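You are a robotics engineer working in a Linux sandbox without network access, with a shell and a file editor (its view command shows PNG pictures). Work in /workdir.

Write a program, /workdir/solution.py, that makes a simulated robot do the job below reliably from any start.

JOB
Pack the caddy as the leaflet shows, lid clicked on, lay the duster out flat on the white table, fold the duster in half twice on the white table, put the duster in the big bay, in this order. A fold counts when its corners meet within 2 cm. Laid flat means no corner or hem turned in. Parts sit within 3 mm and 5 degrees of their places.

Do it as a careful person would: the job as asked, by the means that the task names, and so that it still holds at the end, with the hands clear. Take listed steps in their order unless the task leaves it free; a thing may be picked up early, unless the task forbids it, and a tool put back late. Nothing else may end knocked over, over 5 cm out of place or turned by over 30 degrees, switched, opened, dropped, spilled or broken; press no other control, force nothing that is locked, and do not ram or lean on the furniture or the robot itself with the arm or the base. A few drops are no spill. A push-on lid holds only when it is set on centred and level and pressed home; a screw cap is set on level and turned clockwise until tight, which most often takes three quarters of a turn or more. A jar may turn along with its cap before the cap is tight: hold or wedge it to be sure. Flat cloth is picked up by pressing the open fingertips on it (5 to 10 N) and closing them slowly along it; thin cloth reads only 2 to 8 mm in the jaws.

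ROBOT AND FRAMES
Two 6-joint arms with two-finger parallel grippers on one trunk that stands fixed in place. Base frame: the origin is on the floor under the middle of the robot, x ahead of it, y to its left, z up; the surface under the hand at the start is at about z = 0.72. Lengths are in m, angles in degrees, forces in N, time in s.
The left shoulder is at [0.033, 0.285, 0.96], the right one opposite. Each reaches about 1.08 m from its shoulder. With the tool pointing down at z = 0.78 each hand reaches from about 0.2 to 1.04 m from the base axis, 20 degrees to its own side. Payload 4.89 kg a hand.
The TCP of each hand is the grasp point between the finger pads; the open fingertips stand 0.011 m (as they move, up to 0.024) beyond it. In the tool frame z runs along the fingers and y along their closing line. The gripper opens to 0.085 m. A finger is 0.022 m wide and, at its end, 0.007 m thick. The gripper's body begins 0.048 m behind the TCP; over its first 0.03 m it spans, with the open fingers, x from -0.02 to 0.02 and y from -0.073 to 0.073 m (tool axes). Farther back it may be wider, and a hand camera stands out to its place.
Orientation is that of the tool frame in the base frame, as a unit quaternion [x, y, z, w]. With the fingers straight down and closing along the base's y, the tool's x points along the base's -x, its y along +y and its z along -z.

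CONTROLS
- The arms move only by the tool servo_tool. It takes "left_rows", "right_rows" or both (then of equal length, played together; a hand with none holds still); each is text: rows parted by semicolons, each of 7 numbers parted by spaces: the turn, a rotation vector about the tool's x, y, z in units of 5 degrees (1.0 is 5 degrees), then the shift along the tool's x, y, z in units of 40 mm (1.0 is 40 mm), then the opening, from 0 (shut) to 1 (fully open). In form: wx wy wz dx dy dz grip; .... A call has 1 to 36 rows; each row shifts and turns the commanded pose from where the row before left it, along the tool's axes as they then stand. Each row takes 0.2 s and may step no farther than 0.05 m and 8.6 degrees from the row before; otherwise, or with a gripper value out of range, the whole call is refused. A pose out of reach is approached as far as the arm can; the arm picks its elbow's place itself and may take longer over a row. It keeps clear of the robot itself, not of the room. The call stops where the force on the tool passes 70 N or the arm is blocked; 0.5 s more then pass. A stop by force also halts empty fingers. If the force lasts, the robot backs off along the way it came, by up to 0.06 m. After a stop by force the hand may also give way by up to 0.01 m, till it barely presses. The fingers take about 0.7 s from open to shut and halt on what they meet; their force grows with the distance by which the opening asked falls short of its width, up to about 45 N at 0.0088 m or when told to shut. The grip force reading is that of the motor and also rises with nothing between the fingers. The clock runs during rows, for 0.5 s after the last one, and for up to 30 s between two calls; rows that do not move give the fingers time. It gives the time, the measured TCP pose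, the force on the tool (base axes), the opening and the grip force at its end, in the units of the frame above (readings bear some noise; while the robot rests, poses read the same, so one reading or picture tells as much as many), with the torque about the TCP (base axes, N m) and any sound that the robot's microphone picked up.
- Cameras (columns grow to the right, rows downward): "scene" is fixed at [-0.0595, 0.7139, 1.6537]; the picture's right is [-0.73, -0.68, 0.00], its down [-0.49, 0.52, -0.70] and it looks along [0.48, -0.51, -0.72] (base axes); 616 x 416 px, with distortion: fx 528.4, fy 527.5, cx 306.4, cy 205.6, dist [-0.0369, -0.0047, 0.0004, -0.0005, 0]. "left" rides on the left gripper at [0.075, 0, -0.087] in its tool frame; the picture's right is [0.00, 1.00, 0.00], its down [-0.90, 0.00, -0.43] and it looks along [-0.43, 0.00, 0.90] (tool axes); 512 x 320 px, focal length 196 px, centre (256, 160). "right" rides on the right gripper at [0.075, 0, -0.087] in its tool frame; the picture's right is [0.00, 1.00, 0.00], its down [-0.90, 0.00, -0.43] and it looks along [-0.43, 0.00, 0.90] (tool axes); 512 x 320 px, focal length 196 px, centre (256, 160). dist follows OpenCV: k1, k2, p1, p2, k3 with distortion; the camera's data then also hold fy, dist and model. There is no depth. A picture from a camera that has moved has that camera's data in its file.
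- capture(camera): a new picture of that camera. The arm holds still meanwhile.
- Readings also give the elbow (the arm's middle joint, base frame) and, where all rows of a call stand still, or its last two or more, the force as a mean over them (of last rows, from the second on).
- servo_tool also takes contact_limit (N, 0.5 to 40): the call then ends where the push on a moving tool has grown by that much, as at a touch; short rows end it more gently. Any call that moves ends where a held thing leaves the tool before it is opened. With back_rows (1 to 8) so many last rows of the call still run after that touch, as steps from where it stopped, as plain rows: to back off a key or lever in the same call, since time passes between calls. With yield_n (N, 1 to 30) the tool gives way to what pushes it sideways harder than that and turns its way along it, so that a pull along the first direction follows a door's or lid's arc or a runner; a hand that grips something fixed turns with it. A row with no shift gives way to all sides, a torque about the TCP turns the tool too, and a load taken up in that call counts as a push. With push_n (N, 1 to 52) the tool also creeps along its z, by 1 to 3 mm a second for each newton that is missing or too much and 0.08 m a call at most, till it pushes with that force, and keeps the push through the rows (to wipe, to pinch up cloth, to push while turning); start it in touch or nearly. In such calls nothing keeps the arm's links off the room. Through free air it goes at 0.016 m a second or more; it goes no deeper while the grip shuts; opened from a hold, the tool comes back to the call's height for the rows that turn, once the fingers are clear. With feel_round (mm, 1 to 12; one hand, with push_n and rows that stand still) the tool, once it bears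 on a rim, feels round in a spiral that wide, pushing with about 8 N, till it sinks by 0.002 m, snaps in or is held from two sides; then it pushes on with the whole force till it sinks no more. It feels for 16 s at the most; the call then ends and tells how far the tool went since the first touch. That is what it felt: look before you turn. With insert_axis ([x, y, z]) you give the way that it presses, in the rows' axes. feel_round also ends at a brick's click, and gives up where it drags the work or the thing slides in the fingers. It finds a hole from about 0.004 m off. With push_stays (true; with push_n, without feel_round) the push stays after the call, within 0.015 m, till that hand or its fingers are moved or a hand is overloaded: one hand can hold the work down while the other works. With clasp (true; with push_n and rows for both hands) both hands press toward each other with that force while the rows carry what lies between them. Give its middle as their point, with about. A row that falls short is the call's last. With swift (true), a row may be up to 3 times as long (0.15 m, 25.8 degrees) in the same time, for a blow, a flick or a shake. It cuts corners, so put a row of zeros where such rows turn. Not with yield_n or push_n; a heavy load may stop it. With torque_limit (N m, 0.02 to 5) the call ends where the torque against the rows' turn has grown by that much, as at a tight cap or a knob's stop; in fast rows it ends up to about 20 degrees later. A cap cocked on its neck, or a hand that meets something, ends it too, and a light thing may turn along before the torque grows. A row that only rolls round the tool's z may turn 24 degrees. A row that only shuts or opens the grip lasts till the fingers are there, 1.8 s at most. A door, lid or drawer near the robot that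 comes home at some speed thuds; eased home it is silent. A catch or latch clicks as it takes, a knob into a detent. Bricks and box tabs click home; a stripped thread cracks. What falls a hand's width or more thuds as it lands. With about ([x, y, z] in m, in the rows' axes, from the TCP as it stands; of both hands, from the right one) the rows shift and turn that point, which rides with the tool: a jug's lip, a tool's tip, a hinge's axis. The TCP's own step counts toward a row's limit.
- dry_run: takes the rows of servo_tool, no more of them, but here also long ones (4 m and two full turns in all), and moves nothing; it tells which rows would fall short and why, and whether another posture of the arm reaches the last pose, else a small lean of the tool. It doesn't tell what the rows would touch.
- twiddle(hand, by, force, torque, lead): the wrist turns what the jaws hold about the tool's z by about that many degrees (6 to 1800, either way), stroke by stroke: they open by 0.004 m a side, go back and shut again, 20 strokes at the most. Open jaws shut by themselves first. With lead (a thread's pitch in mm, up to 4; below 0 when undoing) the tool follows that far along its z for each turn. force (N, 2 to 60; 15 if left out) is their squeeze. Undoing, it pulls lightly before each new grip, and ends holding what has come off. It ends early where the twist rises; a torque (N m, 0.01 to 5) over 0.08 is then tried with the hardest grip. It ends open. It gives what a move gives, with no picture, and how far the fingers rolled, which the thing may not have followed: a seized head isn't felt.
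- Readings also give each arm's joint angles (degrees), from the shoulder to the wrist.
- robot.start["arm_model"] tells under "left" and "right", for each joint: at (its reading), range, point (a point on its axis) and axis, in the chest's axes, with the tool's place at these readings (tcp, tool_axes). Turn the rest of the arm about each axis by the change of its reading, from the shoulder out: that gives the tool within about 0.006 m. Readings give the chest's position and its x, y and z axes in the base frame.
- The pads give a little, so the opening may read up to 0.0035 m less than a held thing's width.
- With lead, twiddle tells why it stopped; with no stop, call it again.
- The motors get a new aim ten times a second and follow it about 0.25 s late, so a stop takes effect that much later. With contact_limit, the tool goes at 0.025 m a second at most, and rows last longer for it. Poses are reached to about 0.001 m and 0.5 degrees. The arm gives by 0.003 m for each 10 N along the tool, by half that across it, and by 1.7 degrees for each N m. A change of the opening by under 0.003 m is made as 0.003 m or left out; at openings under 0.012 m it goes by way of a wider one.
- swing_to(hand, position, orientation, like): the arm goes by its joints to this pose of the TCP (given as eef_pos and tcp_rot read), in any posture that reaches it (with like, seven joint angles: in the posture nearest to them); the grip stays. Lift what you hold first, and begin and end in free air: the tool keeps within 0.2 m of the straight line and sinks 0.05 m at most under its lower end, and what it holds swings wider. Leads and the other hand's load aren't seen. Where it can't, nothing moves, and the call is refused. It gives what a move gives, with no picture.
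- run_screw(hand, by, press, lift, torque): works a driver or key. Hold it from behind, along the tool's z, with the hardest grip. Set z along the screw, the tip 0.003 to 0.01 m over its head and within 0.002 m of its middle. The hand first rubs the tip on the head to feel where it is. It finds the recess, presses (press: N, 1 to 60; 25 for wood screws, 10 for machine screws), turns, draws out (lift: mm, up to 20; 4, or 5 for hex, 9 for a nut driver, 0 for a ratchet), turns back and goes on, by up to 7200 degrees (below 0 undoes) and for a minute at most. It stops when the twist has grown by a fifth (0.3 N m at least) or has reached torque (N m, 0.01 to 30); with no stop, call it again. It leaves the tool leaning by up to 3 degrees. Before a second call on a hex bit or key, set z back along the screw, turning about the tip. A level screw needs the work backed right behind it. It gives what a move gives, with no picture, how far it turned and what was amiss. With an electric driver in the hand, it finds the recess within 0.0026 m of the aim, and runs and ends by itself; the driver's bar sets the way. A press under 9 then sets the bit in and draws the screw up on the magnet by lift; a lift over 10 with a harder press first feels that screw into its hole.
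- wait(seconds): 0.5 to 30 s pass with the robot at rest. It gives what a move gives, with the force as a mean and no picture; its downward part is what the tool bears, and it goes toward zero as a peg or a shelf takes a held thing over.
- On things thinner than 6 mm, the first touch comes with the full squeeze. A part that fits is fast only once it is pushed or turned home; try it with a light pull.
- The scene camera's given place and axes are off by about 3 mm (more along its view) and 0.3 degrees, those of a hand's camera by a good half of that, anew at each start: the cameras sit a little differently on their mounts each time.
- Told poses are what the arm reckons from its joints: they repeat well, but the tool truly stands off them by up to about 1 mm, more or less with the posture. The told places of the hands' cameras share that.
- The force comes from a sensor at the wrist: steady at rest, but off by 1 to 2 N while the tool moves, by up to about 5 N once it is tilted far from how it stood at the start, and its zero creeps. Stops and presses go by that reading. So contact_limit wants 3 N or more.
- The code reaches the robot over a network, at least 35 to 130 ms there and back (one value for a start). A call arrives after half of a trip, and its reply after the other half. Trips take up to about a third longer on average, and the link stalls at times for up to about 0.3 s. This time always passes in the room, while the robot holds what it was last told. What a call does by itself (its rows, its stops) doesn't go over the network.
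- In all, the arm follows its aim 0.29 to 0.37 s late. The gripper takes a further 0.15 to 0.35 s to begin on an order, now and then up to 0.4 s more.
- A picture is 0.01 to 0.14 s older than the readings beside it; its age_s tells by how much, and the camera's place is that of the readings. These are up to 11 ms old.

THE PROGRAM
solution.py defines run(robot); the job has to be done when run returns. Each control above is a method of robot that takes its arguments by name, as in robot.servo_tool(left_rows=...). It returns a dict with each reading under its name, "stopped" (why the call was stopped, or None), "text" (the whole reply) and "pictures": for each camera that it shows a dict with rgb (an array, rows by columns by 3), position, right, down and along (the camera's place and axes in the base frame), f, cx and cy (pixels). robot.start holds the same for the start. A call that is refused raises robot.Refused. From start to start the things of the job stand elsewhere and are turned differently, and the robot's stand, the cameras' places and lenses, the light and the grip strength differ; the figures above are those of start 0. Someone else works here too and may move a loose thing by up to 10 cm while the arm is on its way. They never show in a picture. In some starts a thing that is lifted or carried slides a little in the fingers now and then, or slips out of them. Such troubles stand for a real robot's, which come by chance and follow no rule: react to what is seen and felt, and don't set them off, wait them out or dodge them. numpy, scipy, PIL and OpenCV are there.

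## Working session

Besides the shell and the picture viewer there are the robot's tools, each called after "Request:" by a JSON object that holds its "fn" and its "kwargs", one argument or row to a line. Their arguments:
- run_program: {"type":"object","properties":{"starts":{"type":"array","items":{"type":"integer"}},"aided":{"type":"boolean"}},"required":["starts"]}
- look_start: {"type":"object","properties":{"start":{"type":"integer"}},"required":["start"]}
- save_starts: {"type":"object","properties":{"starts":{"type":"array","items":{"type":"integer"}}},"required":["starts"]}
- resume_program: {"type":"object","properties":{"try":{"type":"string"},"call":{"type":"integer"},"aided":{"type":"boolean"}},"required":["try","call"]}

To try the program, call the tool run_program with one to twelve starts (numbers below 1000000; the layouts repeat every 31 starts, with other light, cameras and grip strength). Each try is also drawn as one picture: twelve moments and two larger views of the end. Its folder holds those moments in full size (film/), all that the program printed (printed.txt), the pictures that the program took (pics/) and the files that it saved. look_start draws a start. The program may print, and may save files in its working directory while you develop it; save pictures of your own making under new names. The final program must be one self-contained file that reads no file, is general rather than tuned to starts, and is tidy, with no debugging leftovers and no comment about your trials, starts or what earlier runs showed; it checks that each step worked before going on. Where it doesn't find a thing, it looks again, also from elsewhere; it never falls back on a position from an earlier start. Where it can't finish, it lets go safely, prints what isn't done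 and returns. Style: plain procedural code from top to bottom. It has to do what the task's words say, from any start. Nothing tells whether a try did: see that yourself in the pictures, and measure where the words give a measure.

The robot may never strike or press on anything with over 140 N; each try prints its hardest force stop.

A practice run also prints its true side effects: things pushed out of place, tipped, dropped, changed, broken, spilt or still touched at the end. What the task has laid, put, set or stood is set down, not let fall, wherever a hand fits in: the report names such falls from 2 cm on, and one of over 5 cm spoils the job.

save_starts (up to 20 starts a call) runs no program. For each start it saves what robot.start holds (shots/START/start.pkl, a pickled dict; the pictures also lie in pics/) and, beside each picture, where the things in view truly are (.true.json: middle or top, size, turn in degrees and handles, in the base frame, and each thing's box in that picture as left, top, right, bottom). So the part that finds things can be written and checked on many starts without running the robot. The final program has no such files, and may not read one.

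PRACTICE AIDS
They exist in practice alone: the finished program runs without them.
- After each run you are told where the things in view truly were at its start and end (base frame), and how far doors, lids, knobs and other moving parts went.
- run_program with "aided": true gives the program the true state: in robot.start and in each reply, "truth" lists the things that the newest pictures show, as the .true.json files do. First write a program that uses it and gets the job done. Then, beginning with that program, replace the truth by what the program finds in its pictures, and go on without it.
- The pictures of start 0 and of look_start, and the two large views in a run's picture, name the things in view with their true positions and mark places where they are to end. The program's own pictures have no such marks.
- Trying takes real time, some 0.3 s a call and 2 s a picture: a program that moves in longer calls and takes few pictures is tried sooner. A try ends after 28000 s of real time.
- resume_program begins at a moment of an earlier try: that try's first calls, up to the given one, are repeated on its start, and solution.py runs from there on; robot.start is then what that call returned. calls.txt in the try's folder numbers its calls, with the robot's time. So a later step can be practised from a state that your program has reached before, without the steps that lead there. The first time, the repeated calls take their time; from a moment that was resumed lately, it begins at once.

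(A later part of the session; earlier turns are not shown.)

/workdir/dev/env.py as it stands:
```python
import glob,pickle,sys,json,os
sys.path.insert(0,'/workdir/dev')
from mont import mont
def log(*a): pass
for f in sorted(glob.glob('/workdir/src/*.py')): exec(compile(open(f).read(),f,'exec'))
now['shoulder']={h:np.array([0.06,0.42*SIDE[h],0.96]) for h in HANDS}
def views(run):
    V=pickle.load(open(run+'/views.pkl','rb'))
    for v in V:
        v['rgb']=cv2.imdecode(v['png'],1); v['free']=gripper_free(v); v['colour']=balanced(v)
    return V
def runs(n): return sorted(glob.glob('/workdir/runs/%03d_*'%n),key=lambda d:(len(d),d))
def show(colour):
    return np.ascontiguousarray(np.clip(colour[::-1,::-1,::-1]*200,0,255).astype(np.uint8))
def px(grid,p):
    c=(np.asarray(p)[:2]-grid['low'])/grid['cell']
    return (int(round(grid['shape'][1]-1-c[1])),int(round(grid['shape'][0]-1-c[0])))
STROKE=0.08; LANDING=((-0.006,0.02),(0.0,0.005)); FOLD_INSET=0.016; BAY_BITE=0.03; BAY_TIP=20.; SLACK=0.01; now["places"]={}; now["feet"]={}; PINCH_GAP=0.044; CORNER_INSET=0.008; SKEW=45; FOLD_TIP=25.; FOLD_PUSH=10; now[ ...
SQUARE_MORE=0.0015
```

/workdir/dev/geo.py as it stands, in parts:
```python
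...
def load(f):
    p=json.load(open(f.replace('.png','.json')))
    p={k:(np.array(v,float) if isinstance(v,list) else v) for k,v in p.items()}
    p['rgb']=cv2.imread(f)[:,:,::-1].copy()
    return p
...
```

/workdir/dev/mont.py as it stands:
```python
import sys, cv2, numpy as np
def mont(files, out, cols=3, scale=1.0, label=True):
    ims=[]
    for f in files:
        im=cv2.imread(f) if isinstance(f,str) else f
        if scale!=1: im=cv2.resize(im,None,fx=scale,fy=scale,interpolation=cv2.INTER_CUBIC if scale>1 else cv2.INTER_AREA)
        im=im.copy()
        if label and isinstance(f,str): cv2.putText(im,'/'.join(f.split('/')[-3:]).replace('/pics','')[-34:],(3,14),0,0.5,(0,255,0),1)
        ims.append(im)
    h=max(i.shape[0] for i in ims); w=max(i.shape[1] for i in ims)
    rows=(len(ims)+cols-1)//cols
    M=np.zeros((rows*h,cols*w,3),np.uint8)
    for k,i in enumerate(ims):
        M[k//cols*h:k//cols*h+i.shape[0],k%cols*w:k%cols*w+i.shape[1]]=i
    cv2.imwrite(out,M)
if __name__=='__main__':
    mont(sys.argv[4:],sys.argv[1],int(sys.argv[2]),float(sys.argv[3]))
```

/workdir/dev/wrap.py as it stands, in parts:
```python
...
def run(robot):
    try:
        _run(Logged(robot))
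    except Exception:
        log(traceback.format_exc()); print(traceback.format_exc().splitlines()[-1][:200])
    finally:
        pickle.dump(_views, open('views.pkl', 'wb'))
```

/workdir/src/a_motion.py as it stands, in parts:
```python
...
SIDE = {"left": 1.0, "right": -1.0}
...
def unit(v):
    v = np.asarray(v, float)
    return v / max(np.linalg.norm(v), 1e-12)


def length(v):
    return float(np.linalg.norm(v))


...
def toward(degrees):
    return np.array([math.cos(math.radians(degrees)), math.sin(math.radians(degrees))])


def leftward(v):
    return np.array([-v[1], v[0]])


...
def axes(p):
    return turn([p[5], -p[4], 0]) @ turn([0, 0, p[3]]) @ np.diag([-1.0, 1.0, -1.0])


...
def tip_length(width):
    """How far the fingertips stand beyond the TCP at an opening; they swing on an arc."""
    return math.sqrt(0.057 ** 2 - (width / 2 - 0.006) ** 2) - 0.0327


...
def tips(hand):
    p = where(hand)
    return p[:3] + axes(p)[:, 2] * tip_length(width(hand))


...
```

View /workdir/view/a.png

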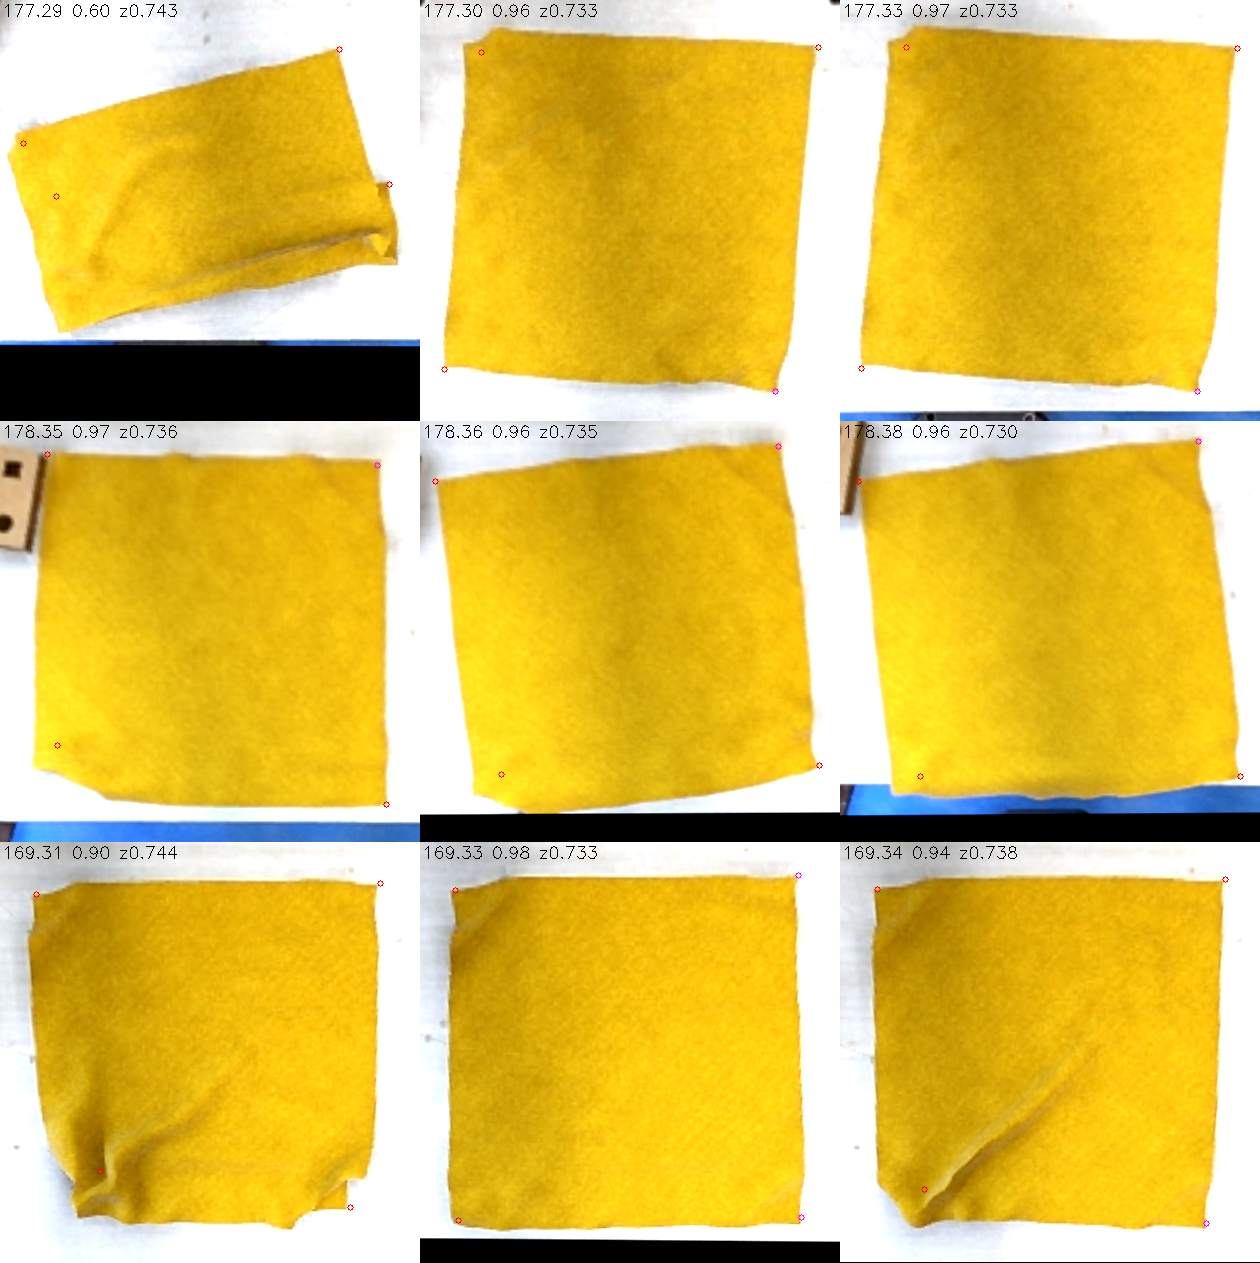

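```bash
cd /workdir && cat > dev/tips.py <<'P'
from env import *
import re
# tips.py run.. : held tip (along out, aside, height) from the jaws' middle: before, pinched, hanging, low, landed, spread
for n in sys.argv[1:]:
  for d in runs(int(n)):
    if not os.path.exists(d+'/views.pkl'): continue
    V=pickle.load(open(d+'/views.pkl','rb')); L=open(d+'/log.txt').read().split('\n')
    par=L[0].split()
    starts=[k for k,l in enumerate(L) if l.startswith('LAY')]
    for a in starts:
        i=int(L[a].split()[1]); v=V[i]; lay=v['lay']
        if 'lay_out_flat' not in v['who'] or v['truth']['duster']['lies_open']<0.7: continue
        K0=np.array(v['truth']['duster']['own_corners']); ev=[]; P={}
        for k in range(a,len(L)-1):
            l=L[k]
            if l.startswith('SHEET'): break
            if not l.startswith('#') or not L[k+1].startswith('   K'): continue
            hs=[]
            for h,p,o,w in re.findall(r' ([LR])\d+\[([^|]*)\|([^\]]*)\] F\[[^\]]*\] w(\S+)',l):
                h={'L':'left','R':'right'}[h]; P[h]=(np.array([float(x) for x in (p+' '+o).split()]),float(w)); hs.append(h)
            ev.append((l.split()[2].split('<')[0],hs,dict(P),np.array(eval(re.search(r'\[\[.*?\]\]',L[k+1]).group()))/1000))
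        for h,g in lay['grips'].items():
            c=np.argmin(np.linalg.norm(K0[:,:2]-g['at']-g['out']*0.06,axis=1))
            if length(K0[c,:2]-g['at']-g['out']*0.06)>0.04: continue
            sg=np.sign(toward(lay['poses'][h][3]+90)@g['out'])
            def rel(e,pin=0):
                p,w=e[2][h]; t=p[:3]+axes(p)[:,2]*tip_length(w); out=toward(p[3]+90)*sg; q=e[3][c]-t
                return '(%3d %3d %3d)'%((q[:2]@out+pin*w/2)*1000,q[:2]@leftward(out)*1000*SIDE[h]*lay['way'][0],q[2]*1000)
            pin=[e for e in ev if e[0]=='pinch' and h in e[1]]; car=[e for e in ev if e[0]=='carry_out']; sm=[e for e in ev if e[0]=='smooth' and h in e[1]]
            if len(car)<4 or not sm: continue
            print(d[-3:],i,h[0],par[2][:5] if par[1]=='in' else '',par[4],'sk%2d'%lay['note'][-1],'n%d'%(len(pin)//3),'w%.1f'%(pin[-1][2][h][1]*1000),rel(pin[-3],1),rel(pin[-1]),rel(car[-3]),rel(car[-2]),rel(car[-1]),rel(sm[-1],1))
P
python3 dev/tips.py 19
```

```text
168 32 l 0.028 0 sk45 n1 w1.9 ( 74  -1   1) ( 31   0   6) ( 16   1 -31) ( 26   0 -19) ( 33  -2  -2) ( 53 -10   5)
168 32 r 0.028 0 sk45 n2 w1.9 ( 90   6  -6) ( 31  32  -1) ( 27  21 -26) (  9  31 -19) (  4  31  -3) ( 17  32   0)
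168 33 l 0.028 0 sk45 n1 w1.5 ( 80  -6  -4) ( 27 -32  11) ( 16 -40 -18) ( 22 -36 -19) ( 28 -35   5) ( 95 -13  -2)
168 33 r 0.028 0 sk45 n1 w1.9 ( 78   0  -5) ( 33   0  -2) ( 28   0 -16) ( 29   0 -16) ( 33   0  -4) ( 60   1  -3)
168 35 l 0.028 0 sk45 n2 w1.5 ( 92   4   5) ( 35  -1  15) ( 19 -14 -41) ( 32 -15 -19) ( 36   5  11) (100   4  -1)
168 35 r 0.028 0 sk45 n1 w2.5 ( 75  -8  -5) ( 30  -8   5) ( 21  -9 -22) ( 24  -8 -18) ( 31 -11  -1) ( 63  -3  -2)
168 39 l 0.028 0 sk45 n1 w2.5 ( 74   0   1) ( 27   0  10) ( 24   0 -23) ( 25   0 -20) ( 28   6  -1) ( 84  -1  -1)
168 39 r 0.028 0 sk45 n1 w1.9 ( 77   0  -5) ( 36 -14   8) ( 36 -16  -5) ( 31 -18 -18) ( 35 -11   0) ( 64  -3  -3)
168 40 l 0.028 0 sk45 n2 w1.5 ( 87  -2  -7) ( 37 -11  -2) ( 23 -16 -31) ( 32 -17 -19) ( 36 -14   6) ( 94  -8  -3)
168 40 r 0.028 0 sk45 n1 w1.9 ( 76  -1  -6) ( 33   3  -4) ( 22   3 -26) ( 26   5 -19) ( 34   4  -2) ( 48  -6  -2)
168 41 l 0.028 0 sk45 n1 w1.9 ( 76   1   1) ( 33   0   3) ( 19   1 -28) ( 24   3 -18) ( 31   6   0) ( 84   1  -1)
168 41 r 0.028 0 sk45 n1 w1.9 ( 77   0   0) ( 35 -13   7) ( 34 -20 -12) ( 33 -18 -17) ( 37 -20  -1) ( 77  -6  -2)
169 29 l 0.017 1 sk45 n1 w2.0 ( 61  -2  -6) ( 24  -3  -1) ( 18   0 -22) ( 21   0 -17) ( 25  -1  -4) ( 44   0  -3)
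169 29 r 0.017 1 sk45 n2 w1.6 ( 72  -1  -3) ( 20  -1  -2) ( 19   2 -14) ( 16   0 -18) ( 22   6   0) ( 54 -11   3)
169 30 l 0.017 1 sk45 n1 w1.6 ( 59  -3  -5) ( 12  -8  -2) ( 14 -10  -6) (  8 -11 -14) ( -8  -5  -5) (-24  -4  -2)
169 30 r 0.017 1 sk45 n1 w2.0 ( 63   1   0) ( 20   1  -3) ( 17   1 -10) ( 18   1 -11) ( 20   1  -4) ( 36   3  -1)
169 31 l 0.017 1 sk45 n1 w2.0 ( 62  -2  -5) ( 21  -2  -1) (  8  -3 -20) ( 12  -4 -17) ( 20  -3  -3) ( 63   0   0)
169 31 r 0.017 1 sk45 n1 w2.0 ( 67   1  -4) ( 24   1  -2) ( 23   0  -4) ( 22   2  -9) ( 23   0  -3) ( 73   0   3)
169 33 l 0.017 1 sk45 n1 w1.6 ( 60  -2  -5) (  9  -7  -2) (  5 -11 -15) ( -4 -11 -17) ( -9  -7  -5) (  0  -8   0)
169 33 r 0.017 1 sk45 n1 w2.0 ( 60   3   0) ( 21   0  -2) ( 16   0 -15) ( 16   1 -15) ( 21   0  -4) ( 57   3   5)
169 36 l 0.017 1 sk45 n1 w2.0 ( 61  -1  -6) ( 20  -2  -1) ( 10  -2 -18) ( 13  -1 -15) ( 19  -1  -3) ( 51  -2  -2)
169 36 r 0.017 1 sk45 n1 w1.6 ( 68   0  -4) ( 24   2  -1) ( 22   3  -9) ( 20   3 -13) ( 23   4  -2) ( 74   3   1)
169 39 l 0.017 1 sk45 n1 w2.0 ( 60  -1  -6) ( 19  -3  -1) (  9  -4 -18) ( 14  -4 -14) ( 19  -4  -4) ( 63  -4  -1)
169 39 r 0.017 1 sk45 n1 w1.6 ( 68   2  -5) ( 24   0   0) ( 21   4 -11) ( 18   3 -16) ( 24   3  -1) ( 71   4  -2)
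170 26 l 0.017 1 sk45 n1 w2.7 ( 30 -24  -5) (  0 -20   0) (  5   0 -60) (-29   3 -17) (-48   0  -4) (-45  -5  -3)
170 26 r 0.017 1 sk45 n2 w2.0 ( 65 -22  -7) ( 27 -13   0) (  9   5 -29) ( 18  -8 -15) (  7   7  -4) ( 15   3  -3)
170 27 l 0.017 1 sk45 n2 w2.0 ( 78   5  -7) ( 28   3   0) ( 29   4 -18) ( 30   4 -12) ( 16  -4  11) ( 48   9  -2)
170 27 r 0.017 1 sk45 n1 w2.0 ( 60  -1   0) ( 15  -9  -1) ( 16  -9  -2) ( 14  -9  -3) ( 15  -9  -2) ( 54 -10   0)
170 28 l 0.017 1 sk45 n1 w2.0 ( 66   0  -6) ( 28   1  -2) (  8   0 -30) ( 22   0 -17) ( 30   1  -2) ( 75 -10   2)
170 28 r 0.017 1 sk45 n1 w1.5 ( 62   0   0) ( 24  -5  -1) (-129 -185 -258) (-260 -32 -16) (-259 -31  -4) (-250 -41   1)
170 34 l 0.017 1 sk45 n1 w2.0 ( 62   0   5) ( 22   0   0) ( 17  -5 -12) ( 20  -4  -7) ( 22  -2  -4) ( 40  -6   1)
170 34 r 0.017 1 sk45 n2 w2.0 ( 75  -5  -1) ( 24  -2   1) ( 13  -5 -22) ( 20  -7 -15) ( 22  -3   4) ( 58 -10   2)
170 35 l 0.017 1 sk45 n1 w2.0 ( 51   6  -6) (  8   7  -2) (  1   6 -30) ( -4  13 -17) ( -5  13  -4) ( 60  12   0)
170 35 r 0.017 1 sk45 n1 w2.4 ( 61  -3  -4) ( 13 -12  -1) ( 11 -13  -9) ( 12 -13  -8) ( 13 -13  -3) ( 57  -8   1)
171 28 l 0.017 0 sk45 n1 w1.9 ( 64   0   4) ( 23   0   1) ( 13   2 -18) ( 23   0  -5) ( 23   0  -2) ( 64  -3   7)
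171 28 r 0.017 0 sk45 n1 w1.9 ( 66   0  -6) ( 24   2  -2) ( 24   2  -3) ( 21   4 -13) ( 23   3   0) ( 74  -3  -3)
171 29 l 0.017 0 sk45 n1 w1.9 ( 71   2  -6) ( 24   9   5) ( 19  11  -9) (  1  -9 -20) ( -7  -8  -7) ( 17   0  -4)
171 29 r 0.017 0 sk45 n1 w1.9 ( 64  -1  -6) ( 22   2  -1) (  6   0 -24) ( -9   3 -16) (-19  -3  -3) (-12  -3   0)
171 30 l 0.017 0 sk45 n1 w1.9 ( 66   1   0) ( 23   1   1) ( 16   2 -15) ( 23   1   0) ( 22   1  -1) ( 67  -3  13)
171 30 r 0.017 0 sk45 n2 w1.9 ( 78  -4  -7) ( 27  23   7) ( 21  29 -16) ( 21  31 -18) ( 19  37  -4) (  9  56  -2)
171 31 l 0.017 0 sk45 n3 w1.5 (117   5  -9) ( 53  17  13) ( 31  37 -43) ( -1  53 -20) ( 38  51  -6) ( 55  53  -5)
171 31 r 0.017 0 sk45 n1 w1.9 ( 40 -13  -7) (  0 -11  -1) (-11 -13 -24) (-12 -10 -16) (-14 -12  -3) (-13 -12  -2)
171 32 l 0.017 0 sk45 n1 w1.9 ( 62   0   6) ( 23   0   0) ( 11   4 -20) ( 22   1  -9) ( 23   1  -2) ( 71   0  10)
171 32 r 0.017 0 sk45 n2 w1.9 ( 82  -5  -5) ( 26  -4  10) ( 27   0   1) ( 26   0   5) ( 25  -1   9) ( 65  -1   0)
171 34 l 0.017 0 sk45 n1 w1.9 ( 61  -1   7) ( 22  -1   1) (  8   0 -22) ( 20  -1 -11) ( 22  -1   0) ( 61  -3   4)
171 34 r 0.017 0 sk45 n2 w1.9 ( 67   0  -6) ( 11  -2  -2) (  9  -3 -12) ( 11  -5 -10) ( 15  -4  -4) ( 57  -1  -2)
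171 37 l 0.017 0 sk45 n1 w1.9 ( 64  -1   1) ( 22   0   0) ( 10   3 -20) ( 20   1 -10) ( 22   0  -2) ( 67  -3   9)
171 37 r 0.017 0 sk45 n1 w1.5 ( 63   0  -2) ( 23  -3  -2) ( 23  -2  -5) ( 20  -5 -12) ( 23  -3  -4) ( 58  -7  -2)
171 38 l 0.017 0 sk45 n1 w1.9 ( 62   0   3) ( 21  -2   0) ( 20  -4  -9) ( 20  -4  -8) ( 20  -6  -6) ( 29   0  -1)
171 38 r 0.017 0 sk45 n2 w3.0 ( 66 -11  -7) ( 11  -8  -1) ( 13  -4 -19) ( 10  -4 -18) (  0  -4  -5) ( 41  -1   0)
172 29 l 0.028 1 sk45 n1 w1.9 ( 69  -3   5) ( 26  -3   9) ( 20  -5 -20) ( 23  -4 -16) ( 26  -2   5) ( 66  -7   6)
172 29 r 0.028 1 sk45 n1 w1.6 ( 72   1   1) ( 32  16   4) ( 31  17  -5) ( 29  11 -15) ( 21  11  -4) ( 69   2   0)
173 33 l 0.028 1 sk45 n1 w1.9 ( 81   0  -5) ( 34  -5   0) ( 13   0 -34) (  7  -2 -16) ( 11  -2  -4) ( 78  -6   0)
173 33 r 0.028 1 sk45 n1 w1.6 ( 79   0  -5) ( 35   0  -1) ( 29   8 -23) ( 32  12 -18) ( 35   8  -2) ( 71 -10   4)
173 34 l 0.028 1 sk45 n1 w1.9 ( 79   2  -6) ( 29   3  -1) (  6   7 -28) ( 23   0 -17) ( 27   0  -3) ( 72   2  -2)
173 34 r 0.028 1 sk45 n1 w1.9 ( 74   0  -3) ( 31  -3  -1) ( 15   0 -29) ( 24  -1 -17) ( 31   3  -2) ( 69   3  -1)
174 34 l 0.017 1 sk45 n2 w2.0 ( 64   6  -7) ( 11   9  -1) (  8  11 -13) (  7  11 -15) ( 15  12  -5) ( 44   9  -4)
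174 34 r 0.017 1 sk45 n1 w2.3 ( 62  -1  -6) ( 26  -2   0) ( 25   2 -10) ( 25   2 -10) ( 27   2  -4) ( 74  -1   0)
174 35 l 0.017 1 sk45 n1 w2.0 ( 65   2  -5) ( 22   2  -2) ( -2   8 -22) (  3   5 -17) (-21   5  -3) (-11   9   0)
174 35 r 0.017 1 sk45 n2 w1.6 ( 77  -1  -6) ( 23   0  -1) (  1   0 -26) (  0  -2 -18) (  3   8  -6) ( 49  11  -3)
174 36 l 0.017 1 sk45 n1 w1.6 ( 68   0  -7) ( 30  12  -2) ( 21  24 -25) ( 22  25 -17) ( 32  23  -6) ( 56  16  -4)
174 36 r 0.017 1 sk45 n1 w2.0 ( 62   0  -5) ( 24  -1  -1) ( 10  -1 -19) ( 10  -1 -18) (  0  -1  -5) ( 52  -2  -4)
174 38 l 0.017 1 sk45 n1 w1.6 ( 50  12  -6) ( 11   6  -2) ( -3  12 -27) (  5   7 -16) ( 10   7  -4) ( 65   3  -1)
174 38 r 0.017 1 sk45 n1 w1.6 ( 59   0  -1) ( 22  -3  -2) ( 16  -2 -19) ( 23  -8  -1) ( 23  -6   0) ( 70  -7   0)
174 42 r 0.017 1 sk45 n1 w1.6 ( 65  -1 -12) ( 24   0  -2) ( 15   1 -20) ( 22  -2 -10) ( 24  -2   0) ( 62   3   3)
174 44 l 0.017 1 sk45 n2 w2.0 ( 81   0  -7) ( 28  -1  -1) ( 29   3  -9) ( 30   5 -17) ( 28   1  -6) ( 55  -4  -5)
174 44 r 0.017 1 sk45 n1 w2.3 ( 62  -7  -6) ( 22  -8   0) ( 12  -9 -17) ( 13  -9 -16) (  0 -11  -3) ( 69 -11  -2)
174 46 l 0.017 1 sk45 n1 w2.3 ( 69   0  -9) ( 26   1  -3) ( 21   5 -18) ( 21   4 -16) ( 24   2   0) ( 62   6  -3)
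174 46 r 0.017 1 sk45 n1 w2.0 ( 60  -5  -6) ( 18  -5   0) (  8  -4 -17) (  7  -3 -15) ( -2  -4  -2) ( 40  -3   0)
175 44 l 0.028 1 sk45 n2 w1.6 ( 95   4  -7) ( 38   6  11) ( 13  12 -46) (  5  29 -16) (  0  34  -5) (  6  35   0)
175 44 r 0.028 1 sk45 n1 w2.0 ( 73 -10   0) ( 28  -8   9) (  0  -4 -35) ( 25 -12 -18) ( 20 -22   2) ( 60 -16  10)
175 45 l 0.028 1 sk45 n1 w2.0 ( 71   0   7) ( 31   2   9) ( 34  10  -1) ( 33  11  -4) ( 34   9   5) (105  -1   0)
175 45 r 0.028 1 sk45 n1 w1.6 ( 74   3   2) ( 28   8   6) ( 26   9  -2) ( 27   8  -2) ( 26   9   1) ( 83 -11  -1)
176 34 l 0.028 1 sk45 n1 w1.4 ( 72  -1  -3) ( 28  11   0) ( 21  10 -17) ( 10  16 -17) (  8  25  -4) (  6  29  -3)
176 34 r 0.028 1 sk45 n1 w2.2 ( 70  -9  -6) ( 25 -14  -1) ( 17 -13 -12) ( 14 -14 -16) ( 22 -13  -3) ( 77 -12  -1)
176 35 l 0.028 1 sk45 n1 w2.5 ( 47 -19  -5) (  3 -20  -1) (  0 -24 -39) ( -2 -24 -17) (  0 -21  -3) ( 48 -23  -2)
176 35 r 0.028 1 sk45 n1 w1.4 ( 68   1   4) ( 27   0  -2) ( 32 -15  -7) ( 32 -11   5) ( 34 -13   8) ( 96  -6   0)
176 38 l 0.028 1 sk45 n1 w2.2 ( 47  21  -9) ( 10  21  -3) (-25  15 -43) (-44   9 -17) (-53  11  -4) (-54  15   2)
176 38 r 0.028 1 sk45 n1 w1.4 ( 74   4  -5) ( 36  -1  -3) ( 16  -9 -35) ( 28 -21 -17) ( 30 -25  -5) (107  -9   7)
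176 40 l 0.028 1 sk45 n3 w2.9 ( 78   2 -10) ( 14   9   0) (  8  12 -12) (  8  12 -12) ( 13  12  -4) ( 62   2  -2)
176 40 r 0.028 1 sk45 n1 w2.5 ( 74  -5  -7) ( 35  -2   0) ( 14  -3 -29) (  6  -1 -16) ( 12   0  -5) ( 88  -1  -2)
177 33 l 0.028 1 sk45 n1 w2.0 ( 77  -3  -7) ( 31  -4  -2) ( 17 -26 -31) (  2 -29 -17) (  5 -23  -3) (  5 -21   0)
177 33 r 0.028 1 sk45 n1 w2.0 ( 73  -2   4) ( 29   0   7) ( 26   3 -19) ( 27   1 -18) ( 30   0   6) ( 68   0  11)
177 34 l 0.028 1 sk45 n1 w2.0 ( 61  17  -7) ( 21  13  -2) (  0  12 -32) (  0  11  -7) ( -2  11  -3) ( 62  14   0)
177 34 r 0.028 1 sk45 n2 w1.6 ( 37  34  -1) ( 16  20  16) (-10  28  16) (  7  30  16) ( 16  20  13) ( 43  21   6)
177 35 r 0.028 1 sk45 n1 w1.6 ( 66 -10   0) ( 30  -4   5) ( 23  -2 -22) ( 26  -3 -18) ( 31  -3   4) ( 64 -18   6)
177 36 l 0.028 1 sk45 n1 w2.0 ( 58 -10  -6) ( 15  -6   0) (  0 -12 -21) (  2 -12  -6) (  4 -15   0) ( 42 -20  -2)
177 36 r 0.028 1 sk45 n2 w7.2 ( 72   6  -5) ( 20   6  -1) ( 15 -10 -33) ( 20 -17 -17) ( 15 -21  -4) ( 95 -12   0)
177 40 l 0.028 1 sk45 n2 w1.6 (101 -26  -5) ( 47  -9  15) ( -7 -19 -56) ( -5 -38  -4) (-24 -23  -5) ( 17 -40   0)
177 40 r 0.028 1 sk45 n1 w2.4 ( 70 -15   5) ( 28 -12   8) ( 24  -9 -22) ( 27 -10 -16) ( 30 -11   7) ( 60 -15   8)
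177 41 l 0.028 1 sk45 n1 w2.0 ( 56  15  -7) ( 16  19  -2) ( -6  18 -16) ( -9  20  -7) (-17  19  -3) ( -5  18   0)
177 41 r 0.028 1 sk45 n2 w2.0 ( 68  13  -9) ( 21  18  -2) ( 22  18  -7) ( 21  18  -8) ( 20  22  -3) ( 91  16   0)
177 42 l 0.028 1 sk45 n1 w1.6 ( 75 -22  -8) ( 43 -22   0) ( -8 -11 -53) (  6  -9 -18) (  9  -5  -6) ( 70  -8  -1)
177 42 r 0.028 1 sk45 n1 w2.0 ( 73  -1   3) ( 32   0   3) ( 19   4 -28) ( 27   2 -18) ( 32   2   3) ( 82  -1  -1)
178 31 r 0.028 0 sk45 n1 w2.1 ( 74  -9  -6) ( 30   6  -3) (  3  15 -32) ( 27   6 -20) ( 32   5   0) ( 53 -13  -2)
178 32 l 0.028 0 sk45 n1 w2.1 ( 77   2  -6) ( 29   4  -1) ( 23   1 -18) ( 22   2 -19) ( 28   3   0) ( 86   1  -1)
178 32 r 0.028 0 sk45 n1 w2.1 ( 66  -1  13) ( 30   0  12) ( 29  -1 -19) ( 33  -1 -11) ( 32  -2   9) ( 66  -1   9)
178 35 l 0.028 0 sk45 n1 w2.1 ( 43   1  -7) (  3   0  -3) ( -7 -15 -39) ( -4 -12 -18) (  2  -2  -3) ( 54 -14  -2)
178 35 r 0.028 0 sk45 n1 w2.1 ( 75   1  -6) ( 23   8  -3) (  5  18 -28) ( 19  14 -17) ( 21   9   4) ( 64   8  -3)
178 38 l 0.028 0 sk45 n1 w2.1 ( 75   1  -6) ( 29  -4  -1) ( 25  20 -29) ( 24  27 -20) ( 27  34   7) ( 96   8  -1)
178 38 r 0.028 0 sk45 n1 w2.1 ( 72  -1   2) ( 30  -1   5) ( 22   1 -24) ( 24   3 -18) ( 30   2   3) ( 66   0   9)
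178 41 l 0.028 0 sk45 n2 w2.3 ( 63   1 -10) ( 15   4  -4) ( 13   5 -10) ( 10   5 -13) ( 15   5  -4) ( 63   0  -3)
178 41 r 0.028 0 sk45 n1 w2.1 ( 72   0   5) ( 32   3   4) ( 24   5 -24) ( 26   5 -19) ( 33   4   0) ( 66  -2   8)
178 42 l 0.028 0 sk45 n1 w2.1 ( 55  -3  -5) ( 11  -5  -2) ( -4   7 -30) ( -2   0 -18) ( -1  -1  -4) ( 70 -13  -3)
178 42 r 0.028 0 sk45 n1 w1.7 ( 74   1  -5) ( 23   6  -3) (  1  10 -26) (-10   2 -17) (-15   5  -3) ( 22 -16  -2)
178 45 l 0.028 0 sk45 n1 w1.7 ( 75   1  -4) ( 31   6   9) ( 16 -53 -19) ( -5 -27 -19) (-12 -26  -5) (-16 -28  -2)
178 45 r 0.028 0 sk45 n1 w1.7 ( 72   0   6) ( 37   1   9) ( 34   0 -20) ( 36   0 -15) ( 39  -1   5) ( 65  -3   8)
178 46 l 0.028 0 sk45 n1 w2.1 ( 55  -5  -5) ( 13  -3  -2) (-11  -6 -38) ( -3   1  -3) ( -6   0  -4) ( 28  -4  -3)
178 46 r 0.028 0 sk45 n1 w2.1 ( 76  -1  -6) ( 32   8   0) (  9  14 -30) (  0  12 -17) ( -2  15  -4) (  1  21  -4)
```

```bash
cd /workdir && python3 dev/tips.py 18 | cut -c1-4,5-9,13- | sed 's/sk45 //' | tr -s ' '
```

```text
155 35 l n2 w1.5 ( 74 -1 -7) ( 23 4 -1) ( 17 7 -16) ( 14 3 -19) ( 23 0 -5) ( 70 -6 -2)
155 35 r n1 w2.0 ( 52 -3 -5) ( 9 -3 -1) ( 4 -3 -8) ( 4 -4 -7) ( 8 -3 -3) ( 34 -2 -2)
155 36 l n1 w2.0 ( 57 2 -4) ( 16 0 -2) ( 12 0 -14) ( 11 0 -13) ( 16 0 -3) ( 39 4 -2)
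155 36 r n2 w2.0 ( 61 -4 -9) ( 13 5 -5) ( 6 7 -15) ( 6 7 -16) ( 15 5 -4) ( 42 6 -4)
155 37 l n1 w1.5 ( 58 0 -5) ( 11 4 -2) ( 12 6 -6) ( 6 6 -13) ( 13 5 -4) ( 42 -16 1)
155 37 r n1 w2.0 ( 53 -3 -6) ( 10 -2 -1) ( 5 -3 -9) ( 5 -3 -9) ( 9 -3 -4) ( 28 -3 -2)
156 29 r n1 w3.2 ( 45 36 -5) ( 18 33 1) ( 11 36 -11) ( 11 36 -11) ( 15 36 -4) ( 33 44 5)
156 30 l n1 w2.4 ( 34 -15 -5) ( 0 -8 -3) ( -1 -4 -9) ( 0 -3 -7) ( 4 -6 -4) ( 9 -8 3)
156 30 r n1 w1.8 ( 48 -23 -5) ( 14 -9 -2) ( 10 -9 -12) ( 11 0 -6) ( 7 4 0) ( 58 -1 -1)
156 31 l n2 w1.8 ( 62 -4 -7) ( 1 -5 -2) ( 0 -5 -3) ( 0 -5 -3) ( 0 -5 -3) ( 22 8 -2)
156 31 r n1 w2.1 ( 60 0 -6) ( 23 1 -1) ( 14 0 -17) ( 15 0 -17) ( 22 0 -3) ( 58 0 -2)
156 33 l n1 w2.1 ( 60 0 -7) ( 18 1 0) ( 13 3 -16) ( 12 3 -16) ( 19 3 -3) ( 58 2 -2)
156 33 r n1 w2.1 ( 55 -7 -6) ( 14 -15 -1) ( 5 -19 -16) ( 4 -18 -16) ( 0 -8 -4) ( 7 -10 0)
156 34 l n1 w2.1 ( 54 1 -6) ( 1 0 -2) ( 1 -2 -3) ( 0 -2 -3) ( 0 -2 -2) ( 18 0 -2)
156 34 r n1 w2.1 ( 56 2 -6) ( 13 3 0) ( 5 5 -13) ( 5 5 -13) ( 14 5 -3) ( 50 2 -2)
157 29 l n1 w2.5 ( 53 -1 -1) ( 1 0 -2) ( 3 -7 -12) ( 2 -7 -12) ( 1 0 -5) ( 27 -4 -1)
157 29 r n1 w2.0 ( 59 2 -3) ( 18 2 -2) ( 15 4 -14) ( 14 4 -15) ( 19 4 -3) ( 57 2 0)
158 29 l n1 w2.0 ( 59 0 -6) ( 17 -4 -1) ( 4 0 -18) ( 9 -3 -15) ( 18 -3 -3) ( 74 -6 0)
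158 29 r n1 w1.6 ( 65 -8 -5) ( 26 1 -2) ( 27 6 -14) ( 27 3 5) ( 14 8 14) ( 60 6 3)
158 30 l n1 w2.0 ( 55 1 -6) ( 12 6 0) ( 13 9 -8) ( 11 8 -11) ( 11 4 -3) ( 17 -2 0)
158 30 r n1 w2.0 ( 43 12 -5) ( 0 12 -2) ( 0 13 -11) ( 0 14 -10) ( 1 13 -3) ( 48 12 0)
158 32 l n1 w2.0 ( 58 -2 -5) ( 16 -2 -1) ( 3 0 -18) ( 11 -3 -13) ( 17 -3 -4) ( 79 -5 -2)
158 32 r n3 w9.6 ( 75 -6 -6) ( 15 -7 -3) ( 13 -9 -15) ( 17 -12 -7) ( 15 -8 -3) ( 28 -11 0)
160 31 l n1 w2.1 ( 28 -13 -6) ( -4 -19 -1) ( -5 -24 -10) ( -5 -24 -10) ( -8 -20 -4) ( 25 -16 -1)
160 31 r n1 w1.5 ( 54 1 -3) ( 10 -2 -2) ( 15 -6 -4) ( 14 -6 -6) ( 12 -4 -3) ( 89 -3 0)
160 35 l n2 w2.1 ( 47 3 -3) ( 0 8 6) ( 4 7 6) ( 0 8 7) ( 0 8 6) ( 23 4 -1)
160 35 r n1 w2.1 ( 56 -3 -5) ( 12 -3 -2) ( 6 -2 -11) ( 7 -2 -10) ( 11 -3 -4) ( 58 -2 0)
160 38 l n1 w2.1 ( 31 23 -4) ( -2 27 0) ( 0 21 -23) ( -8 29 -14) ( -7 29 -5) ( 60 24 0)
160 38 r n1 w1.5 ( 51 0 -5) ( 11 -9 -2) ( 15 -11 -3) ( 15 -11 -4) ( 14 -12 -3) ( 49 -2 2)
162 28 l n1 w2.0 ( 51 1 -8) ( 4 3 -2) ( 5 4 -7) ( 4 2 -8) ( 6 2 -5) ( 45 3 -1)
162 28 r n1 w2.0 ( 49 1 -1) ( 10 -3 -2) ( 14 -6 -6) ( 13 -7 -8) ( 14 -7 -4) ( 59 1 0)
162 31 l n1 w1.5 ( 57 1 -6) ( 15 12 -2) ( 13 12 -10) ( 13 9 -13) ( 15 9 -5) ( 69 8 3)
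162 31 r n1 w1.5 ( 53 -4 -6) ( 10 -5 -3) ( 5 -3 -9) ( 5 -3 -9) ( 9 -3 -4) ( 34 -6 -1)
162 34 l n1 w2.0 ( 27 -15 -4) ( 0 -22 4) ( 0 -22 -3) ( -5 -15 -18) ( -4 -22 -2) ( 40 -23 0)
162 34 r n1 w1.5 ( 56 -1 -6) ( 3 -5 -3) ( 0 -3 -8) ( 3 -5 -5) ( 4 -5 -4) ( 61 -4 0)
162 38 l n1 w2.0 ( 31 -21 -4) ( 0 -20 11) ( 5 -22 2) ( 0 -20 10) ( 0 -20 11) ( 7 -19 11)
162 38 r n1 w2.0 ( 56 -3 -4) ( 2 -5 -2) ( -1 -4 -7) ( 2 -5 -4) ( 2 -5 -3) ( 60 -1 0)
162 39 l sk 0 n1 w2.0 ( 48 19 -5) ( 13 20 -1) ( 2 18 -16) ( 0 8 -24) ( -2 0 -11) ( 10 19 -5)
162 39 r sk 0 n1 w2.5 ( 49 17 -5) ( 15 19 -1) ( 11 19 -13) ( 9 18 -14) ( 15 18 -4) ( 43 18 -1)
166 31 l n1 w2.0 ( 41 -15 -3) ( 1 -16 0) ( 5 -13 1) ( 5 -13 2) ( 9 -11 6) ( 40 -15 19)
166 31 r n2 w2.8 ( 58 3 -7) ( 2 3 -2) ( 1 3 -1) ( 1 3 0) ( 1 3 -1) ( 25 -8 -2)
166 32 l n1 w2.0 ( 55 0 -5) ( 3 -1 -3) ( 0 -1 -5) ( 1 -1 -5) ( 1 -2 -4) ( 4 4 -3)
166 32 r n1 w2.0 ( 59 0 -6) ( 13 -7 -2) ( 11 -7 -9) ( 11 -6 -8) ( 13 -7 -4) ( 37 -4 0)
166 35 l n1 w2.5 ( 40 -8 0) ( 1 -10 0) ( 2 -10 0) ( 1 -10 0) ( 1 -9 0) ( 38 -10 8)
166 35 r n1 w2.0 ( 60 0 -6) ( 14 15 -2) ( 16 19 -9) ( 9 21 -15) ( 13 22 -4) ( 15 34 0)
166 36 l n1 w2.0 ( 54 -2 -6) ( 0 -2 -3) ( 0 -1 -3) ( 0 -1 -3) ( 0 -1 -3) ( -3 0 -3)
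166 36 r n1 w2.0 ( 58 0 -6) ( 16 1 -3) ( 11 1 -14) ( 10 1 -15) ( 16 2 -3) ( 42 1 -2)
166 37 l n1 w2.0 ( 40 -8 2) ( 1 -10 0) ( 1 -10 0) ( 1 -11 0) ( 1 -11 0) ( 35 -11 7)
166 37 r n1 w1.7 ( 58 8 -5) ( 13 11 -2) ( 13 17 -10) ( 11 16 -11) ( 16 15 -3) ( 39 4 -3)
166 38 l n1 w2.5 ( 56 0 -5) ( 0 -3 -2) ( -1 0 -11) ( 0 0 -11) ( -1 -3 -4) ( 7 9 -2)
166 38 r n1 w2.0 ( 55 -1 -3) ( 14 -8 -2) ( 10 -8 -10) ( 10 -7 -10) ( 14 -7 -3) ( 43 -6 -2)
```

```bash
cd /workdir && cat > dev/t.py <<'P'
from env import *
import re,collections
R=collections.defaultdict(list)
for n in (18,19):
  for d in runs(n):
    L=open(d+'/log.txt').read().split('\n')
    for k,l in enumerate(L):
        if l.startswith('PINCH') and L[k-1].startswith('   K') and L[k-3].startswith('   K') and L[k-5].startswith('   K') and 'push_n' in L[k-4] and 'lay_out_flat' in L[k-4]:
            K=[np.array(eval(re.search(r'\[\[.*?\]\]',L[j]).group())) for j in (k-5,k-1)]
            P=[np.array([float(x) for x in re.search(r' [LR]\d+\[([^|]*)\|',L[j]).group(1).split()])*1000 for j in (k-6,k-2)]
            out=unit((P[0]-P[1])[:2]); w=l.split(); gap=float(w[2])*1000
            c=np.argmin(np.linalg.norm(K[0][:,:2]-P[0][:2]-out*35,axis=1)); q=K[0][c,:2]-P[0][:2]
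            if abs(q@leftward(out))>8 or not 20<q@out<70 or gap>45: continue
            F=eval(re.search(r'F(\[[^\]]*\])',L[k-4]).group(1))
            R[int((q@out-gap/2)//4*4)].append((round(float(w[-1])*1000,1),int((K[0][c,:2]-K[1][c,:2])@out),int(F[2])))
for k in sorted(R): print('inset',k,*['%.1f/%d/%d'%x for x in sorted(R[k])])
P
python3 dev/t.py
```

```text
inset -4 2.1/40/7
inset 0 1.9/3/7 2.8/43/9 2.9/43/9
inset 4 1.5/40/9 1.5/41/3 2.0/39/7 2.0/44/7 2.0/46/10 2.7/45/9
inset 8 0.0/13/8 0.0/41/3 1.5/43/8 1.5/44/8 1.6/35/8 1.7/43/5 2.0/39/9 2.0/41/9 2.0/43/8 2.0/43/10 2.0/44/9 2.0/51/10 2.0/53/7 2.1/40/7 2.1/41/2 2.1/43/7 2.1/52/7 2.4/41/12 2.5/34/7 2.5/52/9 2.9/37/11 2.9/42/7 4.3/40/5
inset 12 0.0/13/7 0.0/20/7 0.0/27/7 0.0/40/6 1.0/37/8 1.2/37/9 1.3/38/8 1.5/42/9 1.5/48/8 1.5/53/7 1.6/38/8 1.6/44/9 1.6/47/9 1.7/45/8 1.8/43/9 1.9/-7/10 1.9/33/7 2.0/27/9 2.0/41/1 2.0/41/8 2.0/41/9 2.0/41/9 2.0/41/10 2.0/41/15 2.0/43/7 2.0/44/47 2.0/52/8 2.1/43/8 2.1/43/9 2.4/41/10 2.5/54/8 2.8/37/6
inset 16 0.0/31/4 0.8/41/8 1.2/38/9 1.2/39/8 1.2/45/8 1.5/37/9 1.5/40/9 1.6/27/8 1.6/38/7 1.6/46/36 1.6/50/7 1.9/38/9 1.9/39/7 1.9/40/7 1.9/40/9 2.0/37/8 2.0/38/5 2.0/38/7 2.0/39/7 2.0/40/10 2.0/41/8 2.0/41/8 2.0/41/8 2.0/42/7 2.0/42/9 2.0/44/8 2.0/44/10 2.0/45/9 2.0/45/10 2.1/37/7 2.1/41/8 2.3/34/8 2.3/39/9 2.4/47/9 3.6/32/11
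inset 20 0.0/9/7 1.1/41/7 1.1/41/9 1.2/43/10 1.6/41/10 1.9/40/9 1.9/41/8 1.9/42/8 1.9/42/9 2.0/38/9 2.0/43/8 2.0/43/8 2.1/35/7 2.3/39/9 2.4/42/9
inset 24 0.0/16/8 0.0/19/8 0.8/15/7 1.2/37/9 1.3/45/8 1.4/41/8 1.4/46/8 1.6/37/6 1.6/43/11 1.6/43/11 1.7/35/6 1.9/43/9 1.9/47/7 2.0/40/9 2.1/38/7 2.8/38/6 3.2/36/7
inset 28 0.0/37/6 0.0/44/6 0.0/45/9 1.4/39/6 1.4/49/8 1.6/40/9 1.6/41/7 1.6/42/8 1.6/46/9 1.7/42/8 1.7/50/8 1.9/42/9 1.9/42/23 1.9/43/7 1.9/43/7 2.0/42/4 2.0/43/10 2.1/41/9 2.1/44/8 2.1/45/11 2.1/52/9 2.5/38/9 2.5/45/9 2.5/47/10
inset 32 1.2/30/0 1.2/32/8 1.2/40/7 1.2/45/8 1.6/44/6 1.9/32/7 1.9/39/9 1.9/41/7 1.9/42/9 1.9/45/9 1.9/50/9 2.0/46/8 2.1/45/8 2.1/49/9
inset 36 1.5/51/8 1.9/46/9
inset 40 0.4/43/6
inset 44 2.9/6/9
```

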